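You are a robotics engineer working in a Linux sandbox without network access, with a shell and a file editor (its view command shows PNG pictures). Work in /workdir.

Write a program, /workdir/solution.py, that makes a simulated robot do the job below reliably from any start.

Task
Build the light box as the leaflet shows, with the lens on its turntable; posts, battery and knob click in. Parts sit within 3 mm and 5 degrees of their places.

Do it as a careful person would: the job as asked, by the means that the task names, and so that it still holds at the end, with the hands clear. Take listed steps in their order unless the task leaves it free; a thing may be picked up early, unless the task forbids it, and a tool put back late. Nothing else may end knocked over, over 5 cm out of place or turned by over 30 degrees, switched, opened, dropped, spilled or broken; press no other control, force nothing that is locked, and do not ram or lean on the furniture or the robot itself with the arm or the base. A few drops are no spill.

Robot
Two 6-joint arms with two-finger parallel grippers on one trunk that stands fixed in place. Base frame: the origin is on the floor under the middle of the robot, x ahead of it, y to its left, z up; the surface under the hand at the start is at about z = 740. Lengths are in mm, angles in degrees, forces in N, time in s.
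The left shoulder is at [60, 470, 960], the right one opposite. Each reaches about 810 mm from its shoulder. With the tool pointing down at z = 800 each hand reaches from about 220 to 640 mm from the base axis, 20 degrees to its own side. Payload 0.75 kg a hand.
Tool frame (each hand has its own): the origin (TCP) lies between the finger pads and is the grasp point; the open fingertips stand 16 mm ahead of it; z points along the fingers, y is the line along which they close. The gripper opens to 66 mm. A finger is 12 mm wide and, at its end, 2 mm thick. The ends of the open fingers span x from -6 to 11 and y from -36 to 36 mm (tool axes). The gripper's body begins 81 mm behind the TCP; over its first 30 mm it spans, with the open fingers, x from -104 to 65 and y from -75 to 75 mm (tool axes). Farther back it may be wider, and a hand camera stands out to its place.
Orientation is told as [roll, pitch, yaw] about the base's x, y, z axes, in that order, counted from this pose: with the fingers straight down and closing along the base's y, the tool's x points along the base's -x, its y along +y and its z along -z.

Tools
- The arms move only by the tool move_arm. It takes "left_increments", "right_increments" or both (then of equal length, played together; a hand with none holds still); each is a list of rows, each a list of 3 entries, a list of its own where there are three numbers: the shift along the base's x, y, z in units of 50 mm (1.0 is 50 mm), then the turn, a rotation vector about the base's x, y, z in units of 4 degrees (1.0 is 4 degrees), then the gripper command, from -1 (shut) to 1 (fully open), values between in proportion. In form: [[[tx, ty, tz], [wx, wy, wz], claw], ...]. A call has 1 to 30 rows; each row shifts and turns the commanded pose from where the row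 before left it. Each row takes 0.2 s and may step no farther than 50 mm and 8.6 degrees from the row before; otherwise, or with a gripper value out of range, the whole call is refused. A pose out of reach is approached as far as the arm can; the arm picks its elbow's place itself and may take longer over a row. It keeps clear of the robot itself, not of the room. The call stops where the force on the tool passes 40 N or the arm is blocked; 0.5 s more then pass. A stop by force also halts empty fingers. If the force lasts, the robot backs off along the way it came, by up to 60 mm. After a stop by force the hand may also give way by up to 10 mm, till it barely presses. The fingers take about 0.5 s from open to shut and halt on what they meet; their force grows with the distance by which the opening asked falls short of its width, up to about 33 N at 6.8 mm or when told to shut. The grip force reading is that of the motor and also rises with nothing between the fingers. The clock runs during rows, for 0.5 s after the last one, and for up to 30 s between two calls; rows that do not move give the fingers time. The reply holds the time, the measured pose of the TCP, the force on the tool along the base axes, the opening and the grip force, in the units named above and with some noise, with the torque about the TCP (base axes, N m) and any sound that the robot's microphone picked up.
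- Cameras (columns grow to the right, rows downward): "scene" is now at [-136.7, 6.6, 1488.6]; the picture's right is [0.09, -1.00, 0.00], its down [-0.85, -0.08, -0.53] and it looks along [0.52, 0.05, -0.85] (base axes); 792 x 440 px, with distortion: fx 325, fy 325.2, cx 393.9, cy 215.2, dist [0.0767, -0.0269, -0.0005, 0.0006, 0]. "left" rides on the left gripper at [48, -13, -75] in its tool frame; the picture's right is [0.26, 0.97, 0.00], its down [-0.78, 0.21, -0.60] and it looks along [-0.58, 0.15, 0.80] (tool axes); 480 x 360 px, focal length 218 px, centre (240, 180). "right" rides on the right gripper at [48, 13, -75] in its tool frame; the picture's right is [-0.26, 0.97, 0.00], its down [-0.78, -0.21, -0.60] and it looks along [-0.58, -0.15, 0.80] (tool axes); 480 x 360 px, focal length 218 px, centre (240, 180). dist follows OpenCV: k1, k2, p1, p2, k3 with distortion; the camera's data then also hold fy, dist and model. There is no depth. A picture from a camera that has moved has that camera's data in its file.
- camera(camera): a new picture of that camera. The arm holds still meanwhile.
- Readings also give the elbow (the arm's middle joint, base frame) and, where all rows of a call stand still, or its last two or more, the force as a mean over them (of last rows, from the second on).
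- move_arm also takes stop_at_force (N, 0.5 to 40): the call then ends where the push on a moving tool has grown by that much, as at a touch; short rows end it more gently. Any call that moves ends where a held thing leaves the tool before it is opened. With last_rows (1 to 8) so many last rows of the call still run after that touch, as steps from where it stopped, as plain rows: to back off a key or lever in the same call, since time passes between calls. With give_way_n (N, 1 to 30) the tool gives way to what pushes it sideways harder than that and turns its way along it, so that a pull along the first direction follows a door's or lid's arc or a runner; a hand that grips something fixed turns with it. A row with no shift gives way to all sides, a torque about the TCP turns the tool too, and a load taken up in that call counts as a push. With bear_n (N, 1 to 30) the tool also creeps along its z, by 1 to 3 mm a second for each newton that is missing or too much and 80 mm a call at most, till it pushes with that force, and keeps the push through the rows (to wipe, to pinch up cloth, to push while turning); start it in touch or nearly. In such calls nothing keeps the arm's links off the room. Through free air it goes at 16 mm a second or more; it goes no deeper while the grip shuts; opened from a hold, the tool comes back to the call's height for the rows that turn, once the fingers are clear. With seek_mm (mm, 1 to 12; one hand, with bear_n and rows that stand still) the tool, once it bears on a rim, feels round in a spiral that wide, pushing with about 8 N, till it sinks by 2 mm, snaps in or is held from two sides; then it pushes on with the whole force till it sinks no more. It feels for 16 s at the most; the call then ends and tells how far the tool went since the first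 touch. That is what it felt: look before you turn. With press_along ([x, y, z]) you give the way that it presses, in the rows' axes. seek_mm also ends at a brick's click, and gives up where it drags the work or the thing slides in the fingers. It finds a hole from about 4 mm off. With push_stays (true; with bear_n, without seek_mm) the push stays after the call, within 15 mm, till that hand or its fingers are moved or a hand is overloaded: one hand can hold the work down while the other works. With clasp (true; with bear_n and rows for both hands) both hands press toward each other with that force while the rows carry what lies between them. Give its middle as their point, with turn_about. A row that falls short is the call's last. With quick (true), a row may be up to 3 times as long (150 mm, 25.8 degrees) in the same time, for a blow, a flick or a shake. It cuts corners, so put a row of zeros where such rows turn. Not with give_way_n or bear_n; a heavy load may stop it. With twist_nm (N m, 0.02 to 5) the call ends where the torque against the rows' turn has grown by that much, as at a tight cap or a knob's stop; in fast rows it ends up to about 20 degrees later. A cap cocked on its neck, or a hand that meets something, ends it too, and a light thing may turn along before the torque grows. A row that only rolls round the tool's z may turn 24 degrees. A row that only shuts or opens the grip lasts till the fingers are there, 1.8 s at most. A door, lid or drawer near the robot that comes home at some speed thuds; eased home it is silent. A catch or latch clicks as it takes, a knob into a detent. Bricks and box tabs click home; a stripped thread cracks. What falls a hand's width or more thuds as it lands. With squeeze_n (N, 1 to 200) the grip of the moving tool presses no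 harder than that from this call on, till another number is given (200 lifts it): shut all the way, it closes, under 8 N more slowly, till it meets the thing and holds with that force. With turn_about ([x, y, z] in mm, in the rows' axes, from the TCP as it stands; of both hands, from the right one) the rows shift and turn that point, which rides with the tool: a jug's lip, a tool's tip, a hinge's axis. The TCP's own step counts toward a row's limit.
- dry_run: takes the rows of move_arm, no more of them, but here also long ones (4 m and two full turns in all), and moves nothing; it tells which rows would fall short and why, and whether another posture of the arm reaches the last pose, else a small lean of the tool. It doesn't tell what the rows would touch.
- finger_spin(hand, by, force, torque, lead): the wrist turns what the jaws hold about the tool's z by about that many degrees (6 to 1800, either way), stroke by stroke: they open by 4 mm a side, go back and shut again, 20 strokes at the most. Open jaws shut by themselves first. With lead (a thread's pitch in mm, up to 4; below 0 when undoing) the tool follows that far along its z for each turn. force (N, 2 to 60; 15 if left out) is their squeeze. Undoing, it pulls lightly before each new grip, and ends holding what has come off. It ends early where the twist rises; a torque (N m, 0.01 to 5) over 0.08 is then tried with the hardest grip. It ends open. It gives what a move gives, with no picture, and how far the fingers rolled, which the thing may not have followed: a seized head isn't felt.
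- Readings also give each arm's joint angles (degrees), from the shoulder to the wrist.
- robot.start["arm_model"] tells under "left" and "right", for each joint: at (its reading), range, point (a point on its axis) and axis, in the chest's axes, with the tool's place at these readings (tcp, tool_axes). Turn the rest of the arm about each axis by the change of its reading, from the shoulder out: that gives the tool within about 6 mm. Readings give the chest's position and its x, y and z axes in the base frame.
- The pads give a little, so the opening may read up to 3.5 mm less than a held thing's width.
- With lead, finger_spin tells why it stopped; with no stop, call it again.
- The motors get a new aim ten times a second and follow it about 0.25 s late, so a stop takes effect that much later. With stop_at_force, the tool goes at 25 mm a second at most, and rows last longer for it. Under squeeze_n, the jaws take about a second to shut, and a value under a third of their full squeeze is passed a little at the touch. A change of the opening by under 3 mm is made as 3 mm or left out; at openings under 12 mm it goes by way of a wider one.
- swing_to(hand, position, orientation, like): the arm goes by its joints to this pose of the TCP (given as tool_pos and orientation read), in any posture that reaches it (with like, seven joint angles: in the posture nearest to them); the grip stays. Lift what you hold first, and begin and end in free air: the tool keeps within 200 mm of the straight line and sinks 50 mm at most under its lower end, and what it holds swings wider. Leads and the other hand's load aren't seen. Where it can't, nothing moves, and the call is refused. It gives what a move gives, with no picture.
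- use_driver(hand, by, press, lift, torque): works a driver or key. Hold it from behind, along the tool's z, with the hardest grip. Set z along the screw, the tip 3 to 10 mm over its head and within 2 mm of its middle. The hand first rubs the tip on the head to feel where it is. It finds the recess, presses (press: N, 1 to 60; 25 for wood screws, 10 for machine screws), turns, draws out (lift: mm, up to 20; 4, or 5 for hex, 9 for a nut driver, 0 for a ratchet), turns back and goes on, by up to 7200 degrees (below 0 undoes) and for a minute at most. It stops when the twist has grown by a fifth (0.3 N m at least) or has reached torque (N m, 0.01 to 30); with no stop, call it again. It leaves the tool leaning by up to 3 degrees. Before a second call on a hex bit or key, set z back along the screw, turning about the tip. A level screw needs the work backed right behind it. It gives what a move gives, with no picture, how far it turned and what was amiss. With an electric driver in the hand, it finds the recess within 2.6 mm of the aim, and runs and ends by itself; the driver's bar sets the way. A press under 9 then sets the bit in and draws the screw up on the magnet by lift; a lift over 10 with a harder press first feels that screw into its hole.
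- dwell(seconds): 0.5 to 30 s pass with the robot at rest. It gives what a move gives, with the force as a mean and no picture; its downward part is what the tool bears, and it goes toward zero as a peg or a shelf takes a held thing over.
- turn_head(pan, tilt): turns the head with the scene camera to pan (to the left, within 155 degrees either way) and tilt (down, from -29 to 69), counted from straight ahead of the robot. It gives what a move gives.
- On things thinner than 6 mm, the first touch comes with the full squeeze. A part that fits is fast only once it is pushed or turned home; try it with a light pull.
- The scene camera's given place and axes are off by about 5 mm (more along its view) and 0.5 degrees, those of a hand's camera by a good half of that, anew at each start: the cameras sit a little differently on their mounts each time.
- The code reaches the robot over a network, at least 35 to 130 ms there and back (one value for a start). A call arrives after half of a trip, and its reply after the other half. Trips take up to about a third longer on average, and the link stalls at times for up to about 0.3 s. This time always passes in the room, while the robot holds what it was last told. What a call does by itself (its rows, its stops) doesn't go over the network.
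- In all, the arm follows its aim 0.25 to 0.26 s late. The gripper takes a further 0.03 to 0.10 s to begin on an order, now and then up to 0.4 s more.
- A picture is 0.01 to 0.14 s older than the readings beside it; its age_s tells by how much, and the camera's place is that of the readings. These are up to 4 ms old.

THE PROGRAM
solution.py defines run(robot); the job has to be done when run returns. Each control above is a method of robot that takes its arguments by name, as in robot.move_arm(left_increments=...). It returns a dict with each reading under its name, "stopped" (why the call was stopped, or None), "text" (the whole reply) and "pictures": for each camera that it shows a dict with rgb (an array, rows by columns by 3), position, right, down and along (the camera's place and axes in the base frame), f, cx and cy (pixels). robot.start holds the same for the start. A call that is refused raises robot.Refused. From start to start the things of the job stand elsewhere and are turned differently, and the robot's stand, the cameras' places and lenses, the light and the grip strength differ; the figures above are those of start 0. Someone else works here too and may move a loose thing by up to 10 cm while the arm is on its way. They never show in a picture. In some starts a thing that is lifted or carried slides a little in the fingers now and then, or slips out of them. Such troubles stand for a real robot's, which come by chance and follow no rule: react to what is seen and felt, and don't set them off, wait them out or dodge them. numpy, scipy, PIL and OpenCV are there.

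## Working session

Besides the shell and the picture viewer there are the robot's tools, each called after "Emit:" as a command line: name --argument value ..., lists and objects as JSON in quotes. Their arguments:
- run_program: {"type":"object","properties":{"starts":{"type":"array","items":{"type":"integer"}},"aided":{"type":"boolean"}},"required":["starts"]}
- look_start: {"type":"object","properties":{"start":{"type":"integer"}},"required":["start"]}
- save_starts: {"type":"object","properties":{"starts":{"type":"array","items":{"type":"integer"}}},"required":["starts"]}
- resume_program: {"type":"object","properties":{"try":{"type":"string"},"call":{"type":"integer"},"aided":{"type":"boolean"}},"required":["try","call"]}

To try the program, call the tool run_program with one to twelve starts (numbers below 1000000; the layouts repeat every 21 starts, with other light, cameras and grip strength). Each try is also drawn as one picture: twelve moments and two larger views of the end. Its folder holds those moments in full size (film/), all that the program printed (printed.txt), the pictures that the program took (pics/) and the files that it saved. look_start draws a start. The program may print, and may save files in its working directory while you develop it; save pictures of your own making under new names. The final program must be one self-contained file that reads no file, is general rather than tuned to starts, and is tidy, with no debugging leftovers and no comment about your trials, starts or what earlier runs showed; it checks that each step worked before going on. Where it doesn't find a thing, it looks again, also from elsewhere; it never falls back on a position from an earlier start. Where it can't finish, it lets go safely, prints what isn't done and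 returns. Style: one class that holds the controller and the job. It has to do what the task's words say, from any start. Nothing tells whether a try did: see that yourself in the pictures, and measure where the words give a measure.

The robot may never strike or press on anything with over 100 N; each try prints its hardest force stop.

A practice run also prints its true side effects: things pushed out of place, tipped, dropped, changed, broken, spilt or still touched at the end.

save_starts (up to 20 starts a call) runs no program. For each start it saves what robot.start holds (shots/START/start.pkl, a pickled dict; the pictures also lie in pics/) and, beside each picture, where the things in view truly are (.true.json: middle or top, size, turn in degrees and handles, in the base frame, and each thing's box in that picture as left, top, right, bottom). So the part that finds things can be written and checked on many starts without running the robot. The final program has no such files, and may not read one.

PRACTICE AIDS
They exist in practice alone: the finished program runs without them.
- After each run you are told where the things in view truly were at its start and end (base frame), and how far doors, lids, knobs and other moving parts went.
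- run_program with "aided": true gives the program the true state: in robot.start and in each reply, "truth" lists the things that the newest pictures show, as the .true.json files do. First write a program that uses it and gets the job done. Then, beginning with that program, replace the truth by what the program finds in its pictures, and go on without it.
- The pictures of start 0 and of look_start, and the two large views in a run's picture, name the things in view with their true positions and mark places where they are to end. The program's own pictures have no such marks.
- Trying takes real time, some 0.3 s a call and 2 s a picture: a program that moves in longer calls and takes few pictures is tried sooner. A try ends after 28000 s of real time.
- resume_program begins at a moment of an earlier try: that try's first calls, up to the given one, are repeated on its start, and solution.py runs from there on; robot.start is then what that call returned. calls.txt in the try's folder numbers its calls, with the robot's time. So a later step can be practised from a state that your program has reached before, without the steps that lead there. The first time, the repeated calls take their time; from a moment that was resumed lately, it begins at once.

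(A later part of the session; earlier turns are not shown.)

```bash
cd /workdir; cmp solution.py /tmp/solution_032.py && echo same; ls runs/032_start249 runs/032_start249/film; ls runs/032_start249/pics | wc -l; cat dev/chk.py; cat sheet.py
```

```text
same
runs/032_start249:
calls.txt
film
film.png
pics
printed.txt
solution.py

runs/032_start249/film:
00_0s.png
01_55s.png
02_95s.png
03_167s.png
04_274s.png
05_424s.png
06_583s.png
07_809s.png
08_1002s.png
09_1144s.png
10_1289s.png
11_1395s.png
416
# usage: chk.py file  (lines: name: backdrop x,y | ... as pasted "truly, at the end" text)
import re,sys,numpy as np
NOM={'post':[(95,-95),(95,95),(-95,-95),(-95,95)],'turntable':[(0,0)],'knob':[(-11,-134)],'battery':[(37,-134)],'lens':[(0,0)],
     'backdrop':[(95,0)],'diffuser':[(0,95),(0,-95)],'rail':[(0,95),(0,-95)],'bar':[(50,0),(-50,0)]}
ZS={'post':838,'turntable':782,'knob':779,'battery':788,'lens':817,'backdrop':838,'diffuser':838,'rail':922,'bar':929}
for line in open(sys.argv[1]):
    name,text=line.split(':',1); P=[]
    for k,x,y,z in re.findall(r'(\w+) (-?\d+),(-?\d+),(-?\d+)',text): P.append((k,complex(int(x),int(y)),int(z)))
    c=np.mean([p for k,p,z in P if k=='post']); r=1
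    for _ in range(3):
        pairs=[(p,min((complex(*n) for n in NOM[k]),key=lambda n:abs(c+r*n-p)),k,z) for k,p,z in P]
        F=[(p,n) for p,n,k,z in pairs if k in('post','turntable','knob','battery')]; a,b=np.array(F).T
        r=np.sum((a-a.mean())*np.conj(b-b.mean())); r/=abs(r); c=a.mean()-r*b.mean()
    out=[(k,(p-c)/r-n,z-ZS[k]) for p,n,k,z in pairs]
    print(name,len(P),'worst %.1f'%max(np.hypot(abs(e),dz) for k,e,dz in out),' '.join('%s(%.1f,%.1f%s)'%(k,e.real,e.imag,',z%d'%dz if dz else '') for k,e,dz in out if k in('lens','rail','bar') or abs(e)>1.5 or dz))
import sys,cv2,numpy as np,os
# sheet.py out scale cols [-r] files
a=sys.argv[1:]; out=a[0]; sc=float(a[1]); cols=int(a[2]); a=a[3:]
rot=False
if a[0]=='-r': rot=True; a=a[1:]
ims=[]
for f in a:
    im=cv2.imread(f)
    if rot: im=im[::-1,::-1].copy()
    im=cv2.resize(im,None,fx=sc,fy=sc,interpolation=cv2.INTER_CUBIC if sc>1 else cv2.INTER_AREA)
    cv2.putText(im,os.path.basename(f)[:-4],(4,16),0,0.55,(0,255,255),1); ims.append(im)
H=max(i.shape[0] for i in ims); W=max(i.shape[1] for i in ims)
ims=[cv2.copyMakeBorder(i,0,H-i.shape[0],0,W-i.shape[1],0) for i in ims]
while len(ims)%cols: ims.append(ims[0]*0)
cv2.imwrite(out,np.vstack([np.hstack(ims[i:i+cols]) for i in range(0,len(ims),cols)]))
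```

```bash
cat > /tmp/e32.txt <<'E'
238: backdrop 600,-3,838 diffuser 489,75,838 diffuser 522,-112,838 turntable 505,-19,782 lens 506,-18,817 rail 489,74,922 bar 556,-10,929 rail 521,-113,922 bar 456,-28,929 post 615,-96,838 post 396,58,838 post 428,-129,838 post 583,91,838
239: backdrop 536,-114,838 diffuser 440,-20,838 diffuser 440,-209,838 turntable 440,-115,782 lens 439,-115,817 rail 439,-20,922 bar 389,-114,929 rail 440,-210,922 bar 490,-114,929 post 535,-210,838 post 535,-20,838 post 345,-210,838 post 345,-20,838 battery 477,-248,788 knob 428,-249,779
240: backdrop 551,-38,838 diffuser 479,-153,838 diffuser 437,33,838 turntable 459,-59,782 lens 458,-60,817 rail 439,33,922 bar 412,-69,929 rail 481,-151,922 bar 509,-48,929 post 573,-131,838 post 530,54,838 post 345,12,838 post 387,-173,838
241: backdrop 599,-54,838 diffuser 488,26,838 diffuser 520,-163,838 turntable 505,-69,782 lens 505,-68,817 rail 489,25,922 bar 554,-60,929 rail 521,-162,922 bar 456,-77,929 post 614,-147,838 post 396,9,838 post 427,-178,838 post 583,41,838
242: backdrop 552,-64,838 diffuser 455,28,838 diffuser 459,-161,838 turntable 456,-66,782 lens 456,-65,817 rail 455,28,922 bar 407,-67,929 rail 458,-161,922 bar 506,-65,929 post 553,-160,838 post 359,27,838 post 363,-163,838 post 549,30,838 battery 495,-199,788 knob 446,-201,779
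243: backdrop 534,-117,838 diffuser 439,-210,838 diffuser 438,-21,838 turntable 439,-115,782 lens 439,-115,817 rail 439,-21,922 bar 389,-115,929 rail 440,-211,922 bar 490,-115,929 post 534,-211,838 post 533,-21,838 post 344,-211,838 post 343,-21,838
244: backdrop 549,-41,838 diffuser 473,-151,838 diffuser 439,36,838 turntable 456,-56,782 lens 455,-57,817 rail 438,36,922 bar 505,-49,929 rail 472,-151,922 bar 406,-66,929 post 566,-133,838 post 345,20,838 post 379,-167,838 post 532,54,838
245: backdrop 592,-11,838 diffuser 487,75,838 diffuser 507,-115,838 turntable 497,-20,782 lens 497,-20,817 rail 506,-114,922 bar 546,-16,929 rail 487,75,922 bar 447,-24,929 post 601,-105,838 post 393,65,838 post 412,-124,838 post 582,84,838 battery 547,-148,788
246: backdrop 558,-66,838 diffuser 461,28,838 diffuser 466,-162,838 turntable 463,-68,782 lens 463,-66,817 rail 465,-162,922 bar 413,-67,929 rail 460,27,922 bar 511,-66,929 post 561,-160,838 post 366,25,838 post 371,-165,838 battery 504,-199,788
247: backdrop 592,-6,838 diffuser 509,-114,838 turntable 497,-19,782 lens 497,-19,817 rail 509,-114,922 bar 547,-13,929 rail 485,74,922 bar 448,-26,929 post 604,-101,838 post 391,62,838 post 416,-126,838
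248: backdrop 535,-165,838 diffuser 441,-261,838 diffuser 440,-70,838 turntable 440,-164,782 lens 439,-166,817 rail 440,-259,922 bar 490,-163,929 rail 440,-69,922 bar 390,-162,929 post 535,-260,838 post 535,-70,838 post 345,-260,838 post 345,-70,838 battery 477,-298,788
E
cd /workdir; sed -i "s/c=np.mean(\[p for k,p,z in P if k=='post'\]); r=1/c=[p for k,p,z in P if k=='turntable'][0]; r=1/" dev/chk.py; python3 dev/chk.py /tmp/e32.txt; python3 sheet.py /tmp/end32.png 0.55 3 runs/032_start*/film/11_*.png; cat dev/console.py; cat dev/console2.py
```

```text
238 13 worst 1.4 lens(0.8,0.9) rail(-0.2,-0.6) bar(1.4,0.2) rail(-0.7,-0.3) bar(-0.2,-0.4)
239 15 worst 1.4 lens(-0.9,-0.1) rail(-0.9,-0.1) bar(-0.9,0.8) rail(0.2,-0.1) bar(0.1,0.9)
240 13 worst 2.5 lens(-0.9,-0.4) rail(1.2,-0.5) bar(2.2,1.0) rail(1.3,0.8) bar(1.5,-0.0)
241 13 worst 1.7 diffuser(-1.2,1.3) lens(0.1,0.8) rail(-0.3,0.2) bar(-0.2,0.6) rail(0.4,0.4) bar(0.3,-0.0)
242 15 worst 1.7 diffuser(1.6,0.3) lens(0.2,1.3) rail(0.8,-0.6) bar(1.2,0.2) rail(0.6,0.3) bar(0.2,0.5)
243 13 worst 1.6 backdrop(0.4,-1.5) lens(0.4,0.8) rail(0.6,-0.2) bar(0.4,0.9) rail(1.1,-0.2) bar(1.4,0.7)
244 13 worst 1.6 backdrop(-0.4,-1.6) lens(-0.7,-0.5) rail(-0.8,-0.9) bar(-0.1,-1.6) rail(-0.8,-1.0) bar(-0.5,-0.6)
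245 14 worst 1.5 lens(0.0,-0.3) rail(-0.5,0.3) bar(-0.8,-1.2) rail(-0.4,0.3) bar(-0.1,0.8)
246 13 worst 2.3 lens(-0.3,1.3) rail(-1.0,0.3) bar(-0.3,1.7) rail(-0.7,-0.6) bar(-2.3,-0.0)
247 11 worst 1.1 lens(-0.4,0.4) rail(-1.0,-0.4) bar(0.0,-0.3) rail(0.1,-0.9) bar(0.2,-0.1)
248 14 worst 2.7 diffuser(1.0,-1.3) lens(-1.0,-1.3) rail(-0.0,0.7) bar(0.0,1.7) rail(0.0,0.7) bar(0.0,2.7)
# console.py run e-file out: latest hand pictures that show the battery and knob, cropped
import sys,re,json,glob,os,numpy as np,cv2
run,ef,out=sys.argv[1:4]; tiles=[]
for line in open(ef):
    name,text=line.split(':',1)
    P=[(k,complex(int(x),int(y))) for k,x,y,z in re.findall(r'(\w+) (-?\d+),(-?\d+),(-?\d+)',text)]
    posts=[p for k,p in P if k=='post']; c=np.mean(posts); b=[p for k,p in P if k=='backdrop'][0]; r=(b-c)/abs(b-c)
    t=c+r*complex(13,-134); T=np.array([t.real,t.imag,790.])
    files=sorted(glob.glob(f'runs/{run}_start{name}/pics/*_right.json')+glob.glob(f'runs/{run}_start{name}/pics/*_left.json'),key=lambda f:int(os.path.basename(f).split('_')[0]))
    last=int(os.path.basename(files[-1]).split('_')[0]); got=[]
    for f in files[::-1]:
        j=json.load(open(f)); d=T-np.array(j['position']); z=d@j['along']
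        if z<80: continue
        u=240+j['f']*(d@j['right'])/z; v=180+j['f']*(d@j['down'])/z
        rel=(complex(*j['position'][:2])-c)/r
        if 70<u<410 and 40<v<300 and rel.imag<-135 and z<420 and not (v<170 and abs(u-240)>60 and False):
            im=cv2.imread(f[:-5]+'.png'); h=int(max(30,218*75/z)); s=260/(2*h)
            M=np.array([[-s,0,130+s*u],[0,-s,130+s*v]]); crop=cv2.warpAffine(im,M,(260,260),flags=cv2.INTER_CUBIC)
            hsv=cv2.cvtColor(crop,cv2.COLOR_BGR2HSV)
            green=((hsv[...,0]>45)&(hsv[...,0]<90)&(hsv[...,1]>70)).mean(); orange=((hsv[...,0]>3)&(hsv[...,0]<16)&(hsv[...,1]>150)&(hsv[...,2]>90)).mean()
            if green>0.02 and orange>0.003:
                cv2.putText(crop,f'{name} {os.path.basename(f)[:-5]}/{last}',(3,14),0,0.5,(0,255,255),1); got.append(crop)
        if len(got)==1: break
    tiles+=got or [np.zeros((260,260,3),np.uint8)]
while len(tiles)%4: tiles.append(tiles[0]*0)
cv2.imwrite(out,np.vstack([np.hstack(tiles[i:i+4]) for i in range(0,len(tiles),4)]))
# console2.py run e-file out start:first_picture ...: pictures after that one which show most of battery and knob
import sys,re,json,glob,os,numpy as np,cv2
run,ef,out=sys.argv[1:4]; want=dict(a.split(':') for a in sys.argv[4:]); tiles=[]
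for line in open(ef):
    name,text=line.split(':',1)
    if name not in want: continue
    P=[(k,complex(int(x),int(y))) for k,x,y,z in re.findall(r'(\w+) (-?\d+),(-?\d+),(-?\d+)',text)]
    posts=[p for k,p in P if k=='post']; c=np.mean(posts); b=[p for k,p in P if k=='backdrop'][0]; r=(b-c)/abs(b-c)
    t=c+r*complex(13,-134); T=np.array([t.real,t.imag,790.]); got=[]
    for f in glob.glob(f'runs/{run}_start{name}/pics/*_right.json')+glob.glob(f'runs/{run}_start{name}/pics/*_left.json'):
        n=int(os.path.basename(f).split('_')[0])
        if n<int(want[name]): continue
        j=json.load(open(f)); d=T-np.array(j['position']); z=d@j['along']
        if z<60: continue
        u=240+j['f']*(d@j['right'])/z; v=180+j['f']*(d@j['down'])/z
        if 0<u<480 and 0<v<360:
            im=cv2.imread(f[:-5]+'.png'); h=int(max(30,218*85/z)); s=260/(2*h)
            M=np.array([[-s,0,130+s*u],[0,-s,130+s*v]]); crop=cv2.warpAffine(im,M,(260,260),flags=cv2.INTER_CUBIC)
            hsv=cv2.cvtColor(crop,cv2.COLOR_BGR2HSV)
            green=((hsv[...,0]>45)&(hsv[...,0]<90)&(hsv[...,1]>70)).mean(); orange=((hsv[...,0]>3)&(hsv[...,0]<13)&(hsv[...,1]>130)&(hsv[...,2]>90)).mean()
            cv2.putText(crop,f'{name} {os.path.basename(f)[:-5]}',(3,14),0,0.5,(0,255,255),1); got.append((min(green,0.06)+min(4*orange,0.06)+0.1*green,crop))
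    got.sort(key=lambda g:-g[0]); row=[g[1] for g in got[:4]]
    tiles+=row+[np.zeros((260,260,3),np.uint8)]*(4-len(row))
cv2.imwrite(out,np.vstack([np.hstack(tiles[i:i+4]) for i in range(0,len(tiles),4)]))
```

View /workdir/runs/032_start249/film.png

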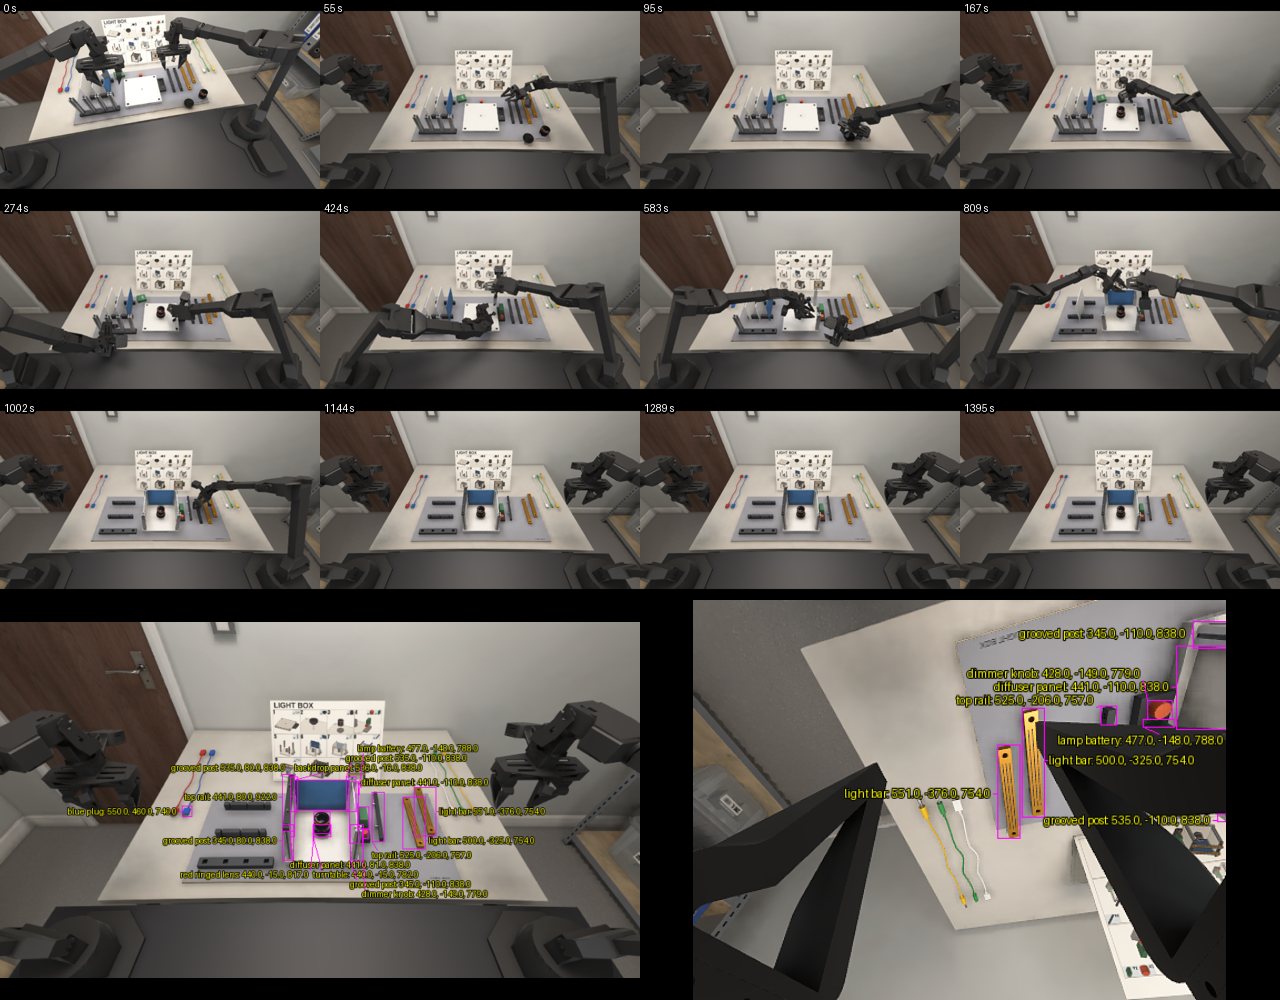

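View /tmp/end32.png

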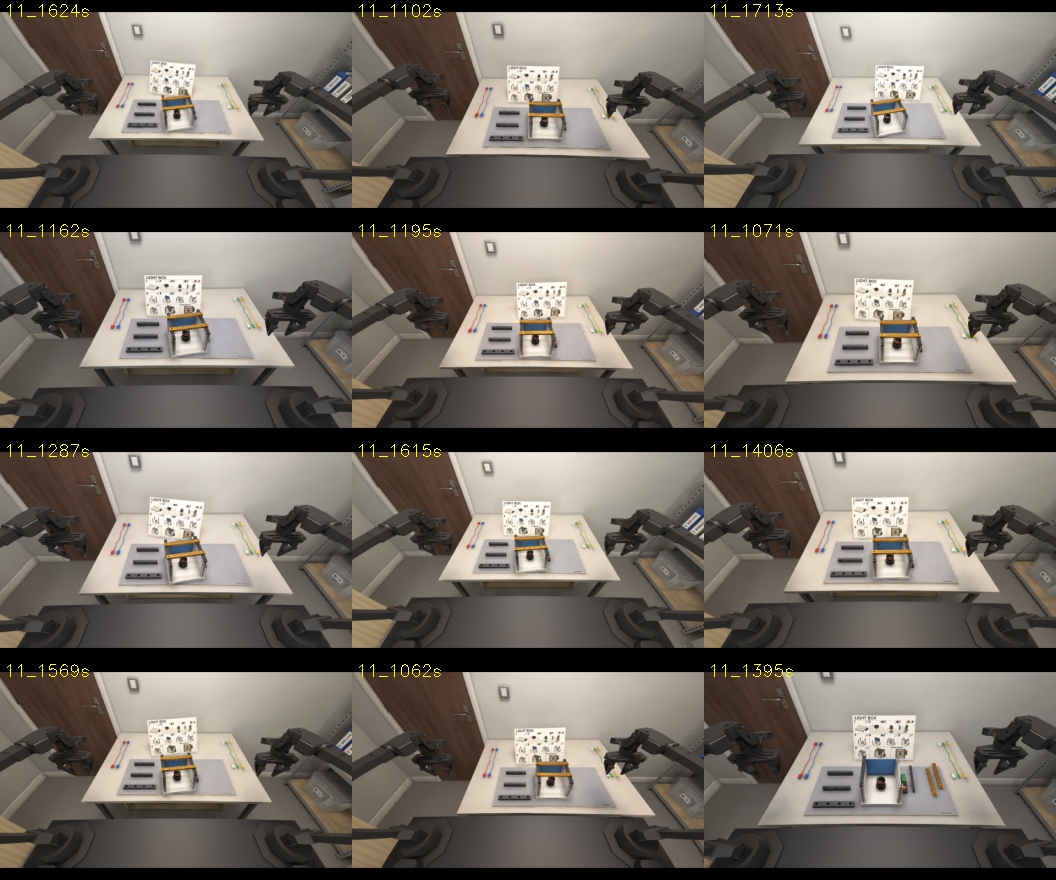

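```bash
cd /workdir; python3 dev/console.py 032 /tmp/e32.txt /tmp/con32.png; grep -n "left the tool" runs/032_start249/calls.txt | cut -c1-200; head -3 runs/032_start249/calls.txt | cut -c1-300; awk '{print}' runs/032_start249/calls.txt | sed -n 560,680p | cut -c1-150; ls runs/032_start249/pics | tail -130 | grep png | tr '\n' ' '
```

```text
1 3.2 s move_arm
2 6.0 s move_arm
3 7.1 s turn_head
560 944.4 s move_arm
561 951.8 s move_arm
562 954.0 s move_arm
563 954.0 s camera
564 956.5 s move_arm
565 956.6 s camera
566 959.2 s move_arm
567 964.6 s move_arm
568 964.6 s camera
569 966.2 s move_arm
570 967.2 s move_arm
571 968.6 s move_arm
572 969.6 s move_arm
573 971.1 s move_arm
574 971.2 s camera
575 975.0 s move_arm
576 977.8 s move_arm
577 978.5 s move_arm
578 979.5 s move_arm
579 981.4 s move_arm
580 985.2 s move_arm
581 986.1 s move_arm
582 986.2 s camera
583 994.5 s move_arm
584 996.1 s move_arm
585 996.1 s camera
586 1002.3 s move_arm
587 1002.3 s camera
588 1006.8 s move_arm
589 1006.9 s camera
590 1012.7 s move_arm
591 1012.8 s camera
592 1019.0 s move_arm
593 1019.1 s camera
594 1022.0 s move_arm
595 1028.8 s move_arm
596 1030.1 s move_arm
597 1030.2 s camera
598 1031.6 s move_arm
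599 1032.6 s move_arm
600 1034.0 s move_arm
601 1034.9 s move_arm
602 1036.5 s move_arm
603 1036.6 s camera
604 1042.5 s move_arm
605 1042.6 s camera
606 1049.0 s move_arm
607 1050.2 s move_arm
608 1050.2 s camera
609 1051.6 s move_arm
610 1051.6 s camera
611 1053.0 s move_arm
612 1054.3 s move_arm
613 1055.3 s move_arm
614 1055.3 s camera
615 1056.6 s move_arm
616 1056.7 s camera
617 1058.0 s move_arm
618 1058.8 s move_arm
619 1058.8 s camera
620 1059.7 s move_arm
621 1060.7 s move_arm
622 1062.6 s move_arm
623 1062.7 s camera
624 1062.8 s camera
625 1069.8 s move_arm
626 1070.8 s move_arm
627 1070.8 s camera
628 1078.7 s move_arm
629 1080.3 s move_arm
630 1080.3 s camera
631 1082.7 s move_arm
632 1089.4 s move_arm
633 1090.6 s move_arm
634 1090.7 s camera
635 1093.4 s move_arm
636 1094.3 s move_arm
637 1094.4 s camera
638 1102.0 s move_arm
639 1103.8 s move_arm
640 1103.8 s camera
641 1109.2 s move_arm
642 1109.2 s camera
643 1110.9 s move_arm
644 1114.0 s move_arm
645 1114.1 s camera
646 1116.7 s move_arm
647 1117.7 s move_arm
648 1117.7 s camera
649 1125.2 s move_arm
650 1126.6 s move_arm
651 1126.7 s camera
652 1133.8 s move_arm
653 1133.8 s camera
654 1140.3 s move_arm
655 1143.7 s move_arm
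656 1143.7 s camera
657 1148.5 s move_arm
658 1148.5 s camera
659 1155.7 s move_arm
660 1156.7 s move_arm
661 1156.7 s camera
662 1158.3 s move_arm
663 1164.1 s move_arm
664 1164.1 s camera
665 1166.7 s move_arm
666 1168.1 s move_arm
667 1168.1 s camera
668 1176.3 s move_arm
669 1177.3 s move_arm
670 1177.3 s camera
671 1184.5 s move_arm
672 1185.7 s move_arm
673 1185.8 s camera
674 1187.3 s move_arm
675 1194.0 s move_arm
676 1197.1 s move_arm
677 1197.1 s camera
678 1199.9 s move_arm
679 1200.9 s move_arm
680 1200.9 s camera
601_right.png 614_right.png 616_right.png 619_right.png 625_right.png 633_right.png 636_right.png 639_right.png 641_scene.png 643_right.png 645_right.png 649_right.png 655_right.png 657_right.png 660_left.png 662_left.png 666_left.png 668_left.png 671_left.png 676_left.png 677_right.png 680_right.png 683_right.png 687_right.png 690_right.png 693_right.png 695_right.png 698_right.png 702_right.png 705_right.png 707_right.png 710_scene.png 712_right.png 715_right.png 718_right.png 721_right.png 724_right.png 727_right.png 731_right.png 734_right.png 737_right.png 740_right.png 743_right.png 753_right.png 756_right.png 759_right.png 769_right.png 772_right.png 775_right.png 777_scene.png 779_right.png 782_right.png 784_right.png 786_scene.png 788_right.png 790_right.png 792_right.png 794_scene.png 796_right.png 798_right.png 801_right.png 803_scene.png 805_right.png 807_right.png 809_right.png 
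```

View /tmp/con32.png

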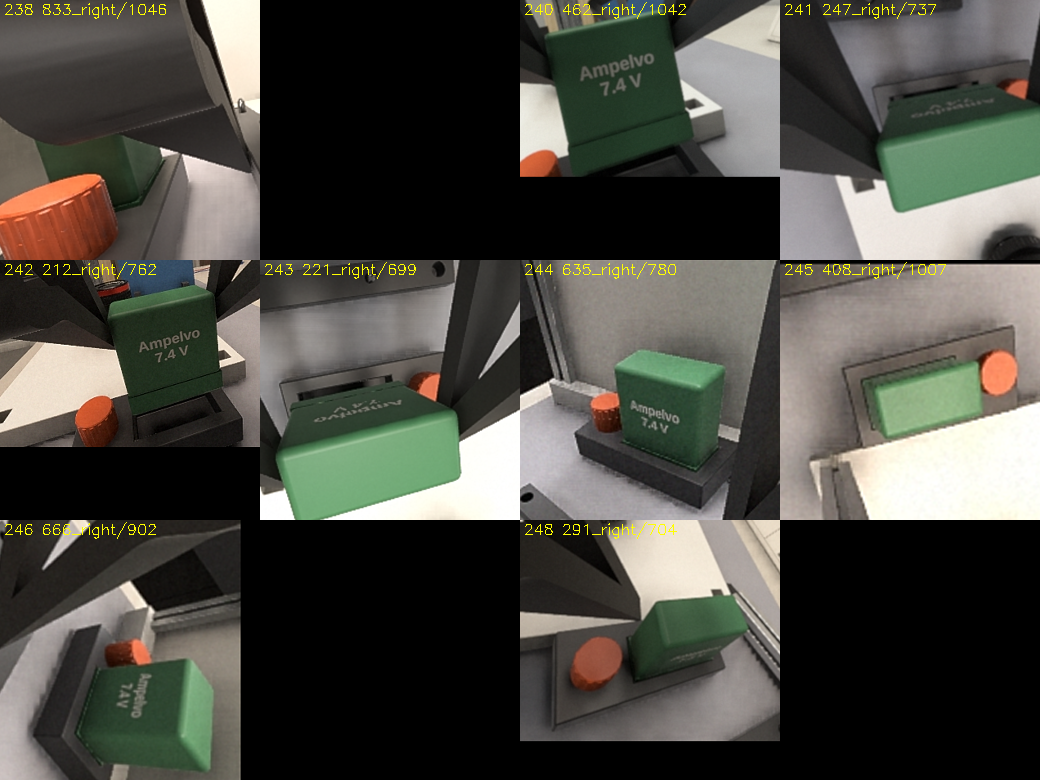

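```bash
cd /workdir; ls runs/032_start249/pics | grep png | tail -85 | head -24 | tr '\n' ' '; cd runs/032_start249/pics; python3 /workdir/sheet.py /tmp/r249.png 0.8 4 -r $(ls *.png | grep -v scene | awk -F_ '$1>=595 && $1<=700' | head -20)
```

```text
526_left.png 528_left.png 540_left.png 547_left.png 549_left.png 552_right.png 555_right.png 557_right.png 564_right.png 567_left.png 568_right.png 572_right.png 574_right.png 582_right.png 585_left.png 586_right.png 588_right.png 591_right.png 593_right.png 599_right.png 601_right.png 614_right.png 616_right.png 619_right.png 
```

```bash
cd /workdir; sed -i "s/posts=\[p for k,p in P if k=='post'\]; c=np.mean(posts);/c=[p for k,p in P if k=='turntable'][0];/" dev/console.py dev/console2.py; python3 dev/console2.py 032 /tmp/e32.txt /tmp/con32b.png 240:480 241:262 243:236 247:450
```

```text
(no output)
```

View /tmp/r249.png

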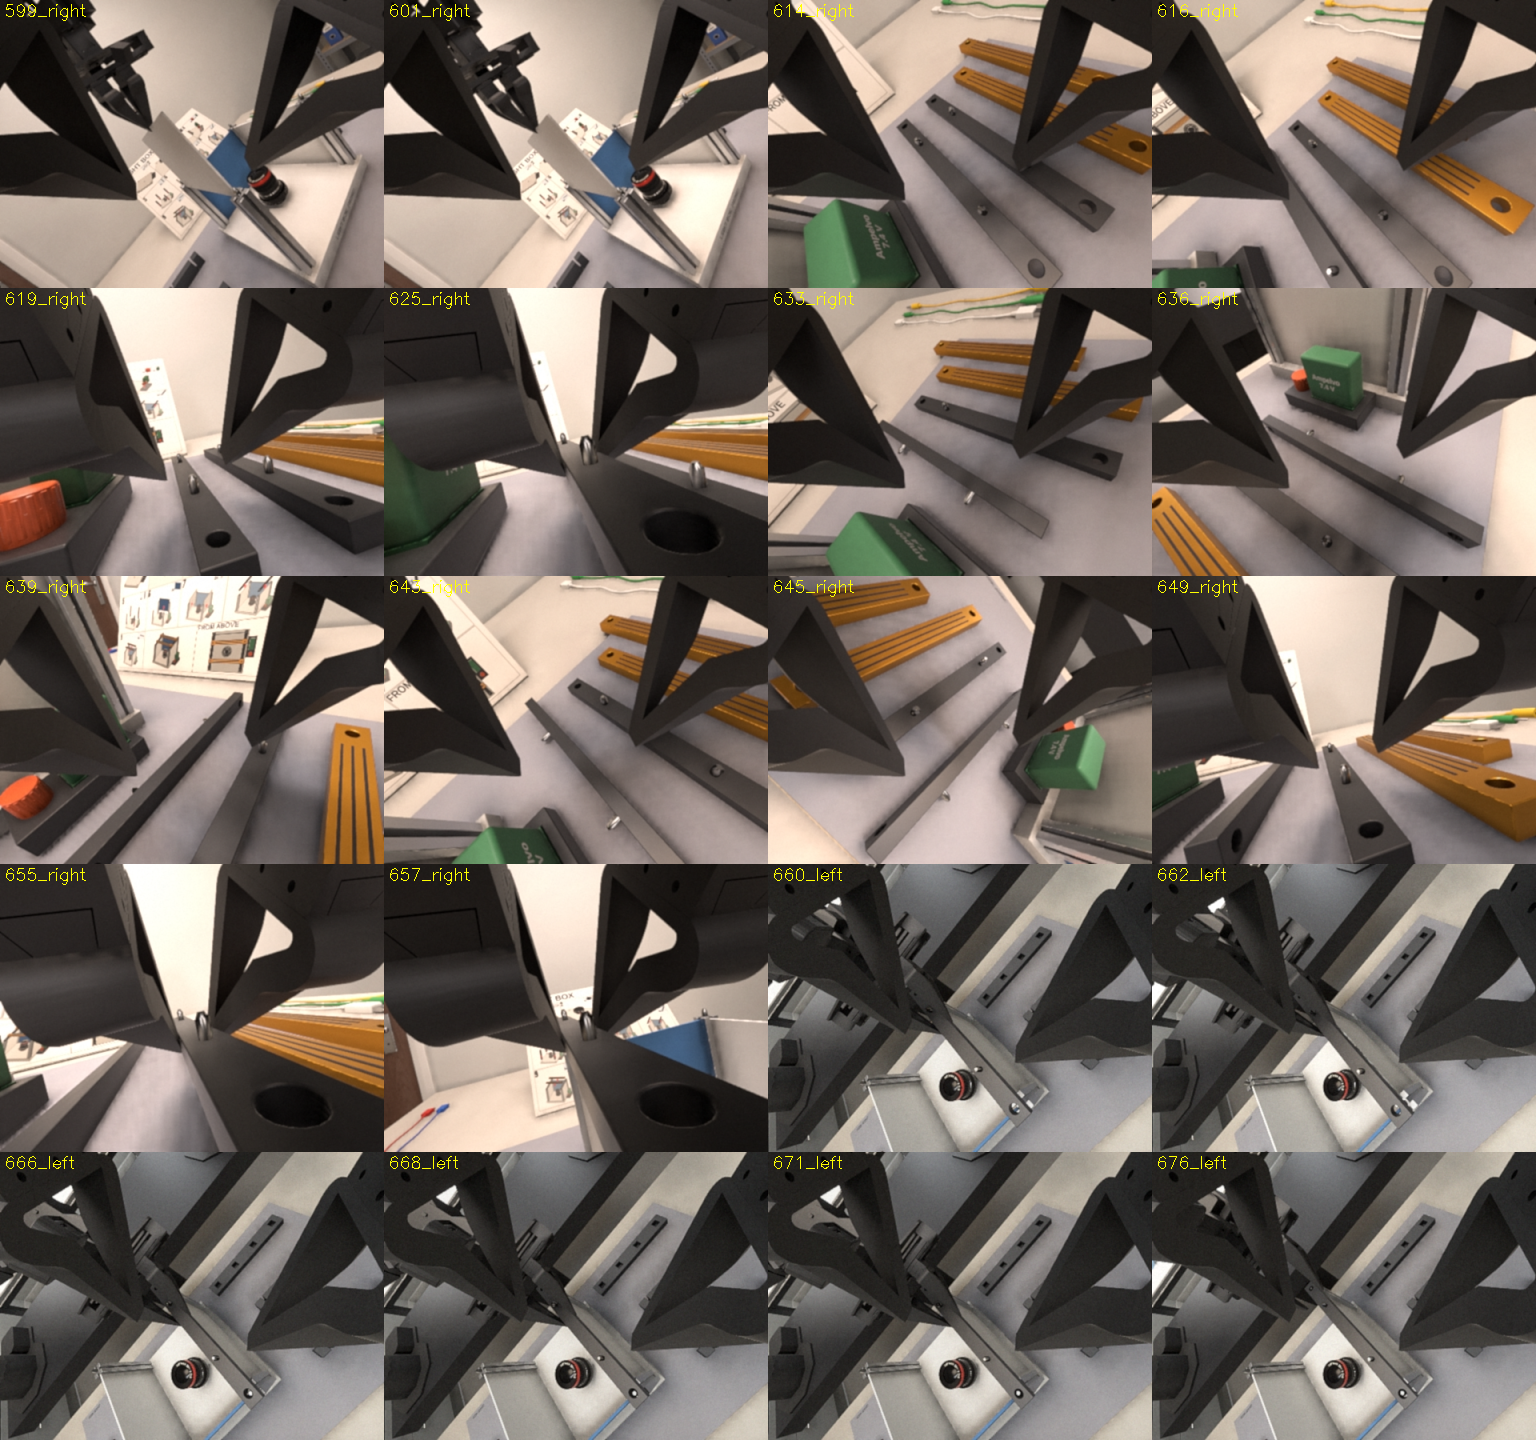

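View /tmp/con32b.png

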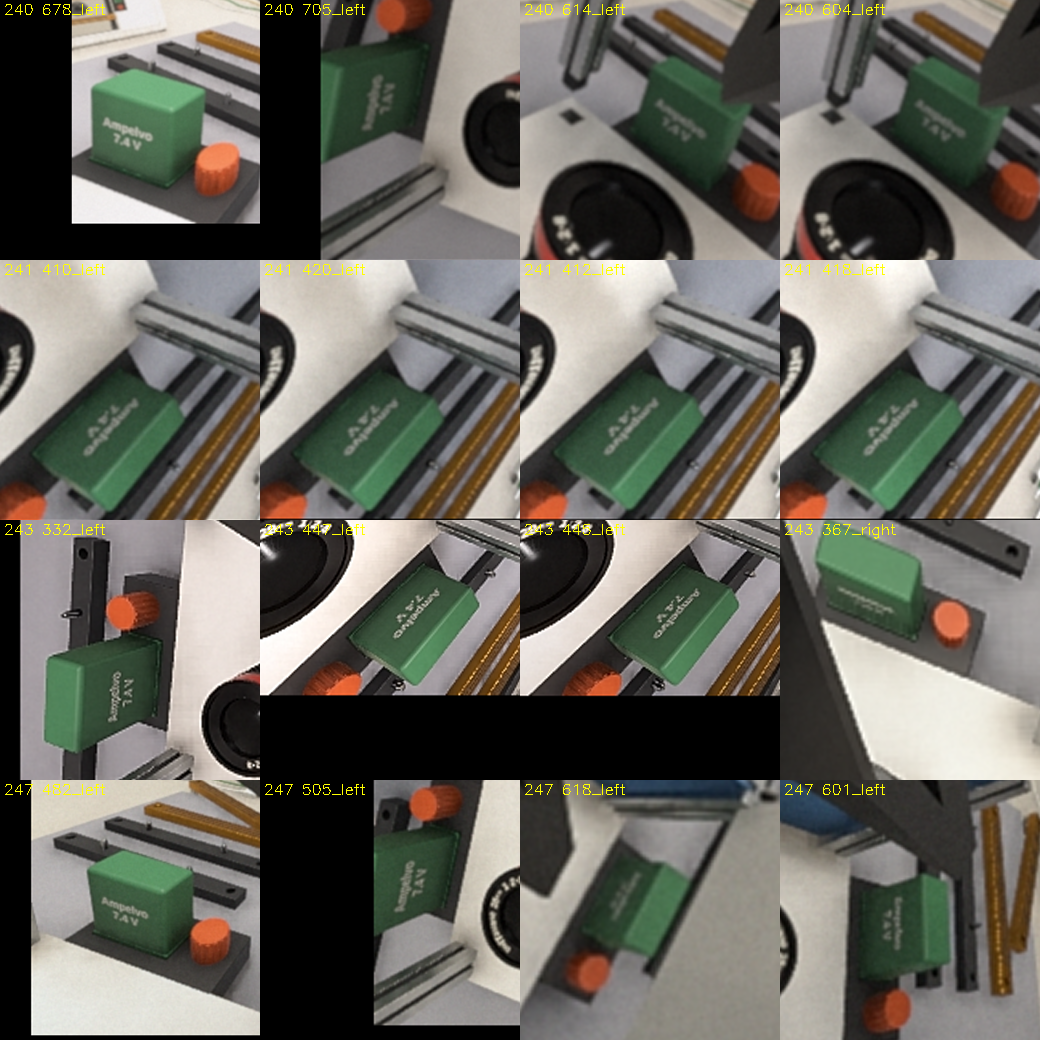

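```bash
cd /workdir; sed -n '/def detect(/,$p' src/4_belief.py; sed -n '/def mishap/,/def look/p' src/4_belief.py | head -40; sed -n '/def match/,/def fit/p' src/4_belief.py
```

```text
    def detect(self, view, sort, spots):
        """The resting pose, at one of some spots of the board's frame, that best covers a patch of a part's colour."""
        to_camera = inv(self.world(view.camera)) @ self.board.T
        spots = np.c_[spots, self.ground(spots)]
        view.span = int(np.clip(90 * view.focal[0] / np.median(norm(put(to_camera, spots))), 5, 200))
        mask = self.unexplained(view)
        layers = np.dstack([likeness(view, sort.colour) * mask, mask])
        best, most = None, 0.0
        for rest in sort.rests:
            solid = sort.solids[0]
            middle, floor = put(rest, [sort.middle])[0], put(rest, skin(sort.solids))[:, 2].min()
            rest = shift(-middle[0], -middle[1], -floor) @ rest
            body = put(rest, skin([solid - [0, 0, 0, 1.5, 1.5, 1.5, 0]], 5))
            inside, size = body[self.random.permutation(len(body))[:48]], np.abs(body[:, :2]).max()
            hull = circle(solid[3], 0)[::3, :3] if solid[6] else grid([-1, 1], [-1, 1], [0]) * solid[3:6]
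            hull = put(rest, np.vstack([hull + solid[:3] + way * solid[5] * Z for way in (-1, 1)]))
            lit = sample(layers, project(view, put(to_camera, spots + body.mean(0))))[:, 0]
            near = spots[np.argsort(-lit)[:min(2500, (lit > 0.15).sum())]]
            for yaw in [0] if solid[6] and abs(rest[2, 2]) > 0.9 else np.arange(0, 180, 300 / (size + 10)):
                poses = to_camera @ frame(near) @ spin(Z, yaw)
                within = sample(layers, project(view, put(poses, inside))).mean(1)
                around, shares = borders(project(view, put(poses, hull)), 1 + 4 * view.focal[0] / norm(poses[:, :3, 3]))
                without = (sample(layers, around) * shares[..., None]).sum((0, 2))
                merit = within[:, 0] / np.maximum(within[:, 1], 0.7) - without[:, 0] / np.maximum(without[:, 1], 0.3)
                if len(near) and merit.max() > most:
                    best, most = frame(near[merit.argmax()]) @ spin(Z, yaw) @ rest, merit.max()
        return best, most

    def fallen(self, spots, yaw):
        """The poses in which a post lies on the ground, or across its steps, with its middle over some spots."""
        along = np.arange(-75.0, 76, 10)
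        heights = self.ground(spots[:, None] + along[:, None] * spin(Z, yaw)[:2, 0]) - 5 * (np.abs(along) > 70)
        slopes = (heights[:, None, 8:] - heights[:, :8, None]) / (along[8:] - along[:8, None])
        middles = (heights[:, None, 8:] - slopes * along[8:]).reshape(len(spots), -1)
        tilts = np.arctan(slopes.reshape(len(spots), -1)[np.arange(len(spots)), middles.argmax(1)]) / RAD
        return frame(np.c_[spots, middles.max(1) + 10]) @ spin(Z, yaw) @ spin(Y, 90 - tilts) @ frame(-POST.middle)

    def detect_post(self, view, spots):
        """The pose of a fallen post near some spots. Its edges are tried round dark patches, which may be its
        foot, and round where it was let go."""
        to_camera = inv(self.world(view.camera)) @ self.board.T
        spots = WORK_AREA[(norm(WORK_AREA - spots.mean(0)) < 220) & (WORK_AREA[:, 0] < 200)]
        shade = np.dstack([np.log(view.image.mean(2) + 20), self.unexplained(view)])
        feet = to_camera @ frame(np.c_[spots, self.ground(spots) + 10])
        inner, outer = (sample(shade, project(view, put(feet, circle(radius, 0)[::2, :3]))) for radius in (4, 15))
        darkness = (np.percentile(outer[..., 0], 25, axis=1) - inner[..., 0].max(1)) * (inner[..., 1].min(1) > 0.99)
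        view.layers, carry = np.dstack([view.image, 0 * view.free]), adjoint(frame(POST.middle)) * TOPPLED
        places = self.released.get(POST.name, np.inf) + grid(*[[-16, 0, 16]] * 2)
        places = list(places[norm(places - spots.mean(0)) < 200])
        for _ in range(5):
            if darkness.max() > 0.12:
                places.append(spots[darkness.argmax()])
                darkness[norm(spots - places[-1]) < 20] = 0
        best, most = None, 0.0
        for foot in places:
            choices = []
            for yaw in np.arange(0, 360, 2):
                offsets = put(spin(Z, yaw), grid(np.arange(69, 88, 3), np.arange(-8, 9, 2), [0]))
                poses = self.fallen(foot + offsets[:, :2], yaw)
                T = to_camera @ poses[len(poses) // 2]
                edges = POST.edges[facing(inv(T)[:3, 3], POST.edges)[0]]
                merit = agreement(view, to_camera @ poses, edges, *marks(view, T, edges, None)[1:], 1)
                choices.append(Record(cost=-merit.max(), T=poses[merit.argmax()]))
            T = best_of(choices).T
            match = self.match(view, POST, to_camera @ T, carry @ carry.T)
            if match.count > 60 and match.met - 0.35 > most:
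                best, most = T @ twist(match.step), match.met - 0.35
        return best, most
    def mishap(self, body):
        """The covariance of a shift that a body may have suffered unnoticed."""
        if self.held(body):
            short = min(2, 40 / body.solids[0, 3:6].max())
            carry = adjoint(inv(body.T) @ frame(PAD)) * [7.5, 0.8, 7.5, 2 * short, max(7.5, 13 * short), 2 * short]
        else:
            carry = adjoint(frame(axes=body.T[:3, :3].T)) * (KNOCK + body.lean * LEAN)
        return carry @ carry.T

    def expect(self, view, body):
        """Where a body is thought to be before a camera, how the filter's state moves it there, and the covariance."""
        there = self.world(body)
        A = self.influence(body, there) - self.influence(view.camera, there)
        return inv(self.world(view.camera)) @ there, A, A @ self.cov @ A.T + 1e-6 * np.eye(6)

    def fit(self, view, body, least=0.45):
        """Corrects the state by a body's edges in a view, if enough of them are met. Gives their share, or 0."""
        T, A, cov = self.expect(view, body)
        match, bold, mishap = self.match(view, body, T, cov), None, self.mishap(body)
        if match.met < (0.66 if self.held(body) else 0.88) and not body.fast:
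            bold = self.match(view, body, T, cov + mishap)
            needed = max(match.met + 0.1, 0.85 if body is self.deck else 0.6)
            if bold.met > needed and bold.count > max(match.count + 4, 25):
                self.cov[body.at, body.at] += mishap
                match, cov = bold, cov + mishap
        if match.met < least:
            return 0.0
        gain = np.linalg.solve(cov, A @ self.cov).T
        for _ in range(3):
            self.correct(gain @ untwist(inv(self.world(body)) @ self.world(view.camera) @ T @ twist(match.step)))
        self.cov -= gain @ (cov - match.cov) @ gain.T
        self.cov = (self.cov + self.cov.T) / 2
        if match is bold and self.held(body):
            self.cov[body.at, body.at] += mishap / 9
        return match.met

    def turn_battery(self, view, part):
        """Tells the battery's sides apart by its outline, its ends by label and seam, and its faces by the label."""
        def marks_seen(T):
            way = np.sign(inv(T)[1, 3])
    def match(self, view, body, T, cov):
        """The step, within cov, that lays a body at T on its edges in a view, and how many of them it meets."""
        edges = self.edges_in_view(view, body, T)
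        view.layers = np.dstack([view.image, likeness(view, body.tint) if body.tint in HUES else 0 * view.free])
        if len(edges) >= 12:
            step = search_edges(view, T, edges, body.tint, cov, self.random)
            edges = self.edges_in_view(view, body, T @ twist(step))
        if len(edges) >= 12:
            step, after, met = fit_edges(view, T, edges, body.tint, cov, step)
            if step @ np.linalg.solve(cov, step) < 45:
                return Record(step=step, cov=after, met=met, count=met * len(edges))
        return Record(met=0.0, count=0)

    def mishap(self, body):
        """The covariance of a shift that a body may have suffered unnoticed."""
        if self.held(body):
            short = min(2, 40 / body.solids[0, 3:6].max())
            carry = adjoint(inv(body.T) @ frame(PAD)) * [7.5, 0.8, 7.5, 2 * short, max(7.5, 13 * short), 2 * short]
        else:
            carry = adjoint(frame(axes=body.T[:3, :3].T)) * (KNOCK + body.lean * LEAN)
        return carry @ carry.T

    def expect(self, view, body):
        """Where a body is thought to be before a camera, how the filter's state moves it there, and the covariance."""
        there = self.world(body)
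        A = self.influence(body, there) - self.influence(view.camera, there)
        return inv(self.world(view.camera)) @ there, A, A @ self.cov @ A.T + 1e-6 * np.eye(6)

    def fit(self, view, body, least=0.45):
```

```bash
cd /workdir/runs/032_start247/pics; python3 /workdir/sheet.py /tmp/r247.png 1.0 3 -r $(ls *.png | grep -v scene | sort -n | tail -12); cd /workdir; grep -n "open(\|import \|#" solution.py | grep -v -- "-----" | head -50; grep -c "^class " solution.py
```

```text
7:from contextlib import suppress
8:from types import SimpleNamespace as Record
10:import cv2
11:import numpy as np
12:from scipy.ndimage import grey_erosion
13:from scipy.optimize import linprog, lsq_linear
14:from scipy.sparse.csgraph import dijkstra
15:from scipy.spatial.transform import Rotation
95:LONGEST_REACH = 603.0  # from the shoulder to the wrist, with the elbow still a little bent
99:SPARE = np.array([1, 0.3, 1, 1, 1, 1])  # share of a leeway by which each joint may pass these limits
101:LEVERS = np.array([9, 9, 7, 3.5, 4, 2.5])  # mm that a degree of each joint moves the hand
102:STIFFNESS = np.array([1.35, 4.5, 6.5, 2, 2.2, 1])  # N m per degree
104:PAD = np.array([3.5, 0, 9])  # middle between the pads, in the tool frame
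209:# Corners of a finger, y counted outward from its pad: the tip, the two long edges, the root.
228:# An edge row is a point, its tangent, the normals of the two faces that meet there, and a mark:
229:# the first face is brighter or darker than what lies beyond, either may be, or the edge shows only in outline,
230:# as on a curved surface, or only as a dark outline. A solid is a middle, half sizes, and whether it is round.
346:# The deck's frame lies on its top at the centre pin, x toward the leaflet. The deck is loose on the work
347:# board, whose frame is where the deck's is at first. A part's frame lies at its foot, z up as it is built in.
353:HANDY_DECK = 448.0  # here both arms reach all round the deck with bent elbows
354:NEAREST_DECK = 400.0  # here it leaves room to get at what lies behind it
355:LONGEST_DRAW = 70.0  # any farther, and the near posts would stand beyond the board's edge
356:LEFT_MOVED = 44.0  # how far from its first place the deck may stay
357:STICK_HEIGHT, STICK_LIFT = 22.5, 34.0  # of a pushing post's foot over the board, and between strokes
478:# Held like this, a post hangs from the fingers as a stick with which to push things.
486:# The leaflet's steps: a sort of part and its place on the deck.
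492:# Where the racks on the work board hold their parts.
710:DRIFT = [0.7, 0.7, 0.7, 0.15, 0.15, 0.15]  # what an arm's error changes by from posture to posture
711:SLIDE = np.array([1.5, 0.4, 1.5, 0.4, 1.5, 0.4])  # how a part may shift between the pads
712:KNOCK = np.array([6, 6, 0.01, 0.01, 0.01, 2])  # how a thing may shift on its support
713:LEAN = np.array([0, 0, 0.4, 1, 1, 0])  # how it may lie across a step, for each degree
714:TOPPLED = np.array([3, 3, 4, 3, 3, 8])  # how well a fallen post is known from one view
1862:        with suppress(RuntimeError):  # at the joints' limits the next route leads out
1978:            if not self.loose(sort):  # the other hand can't see there
1
```

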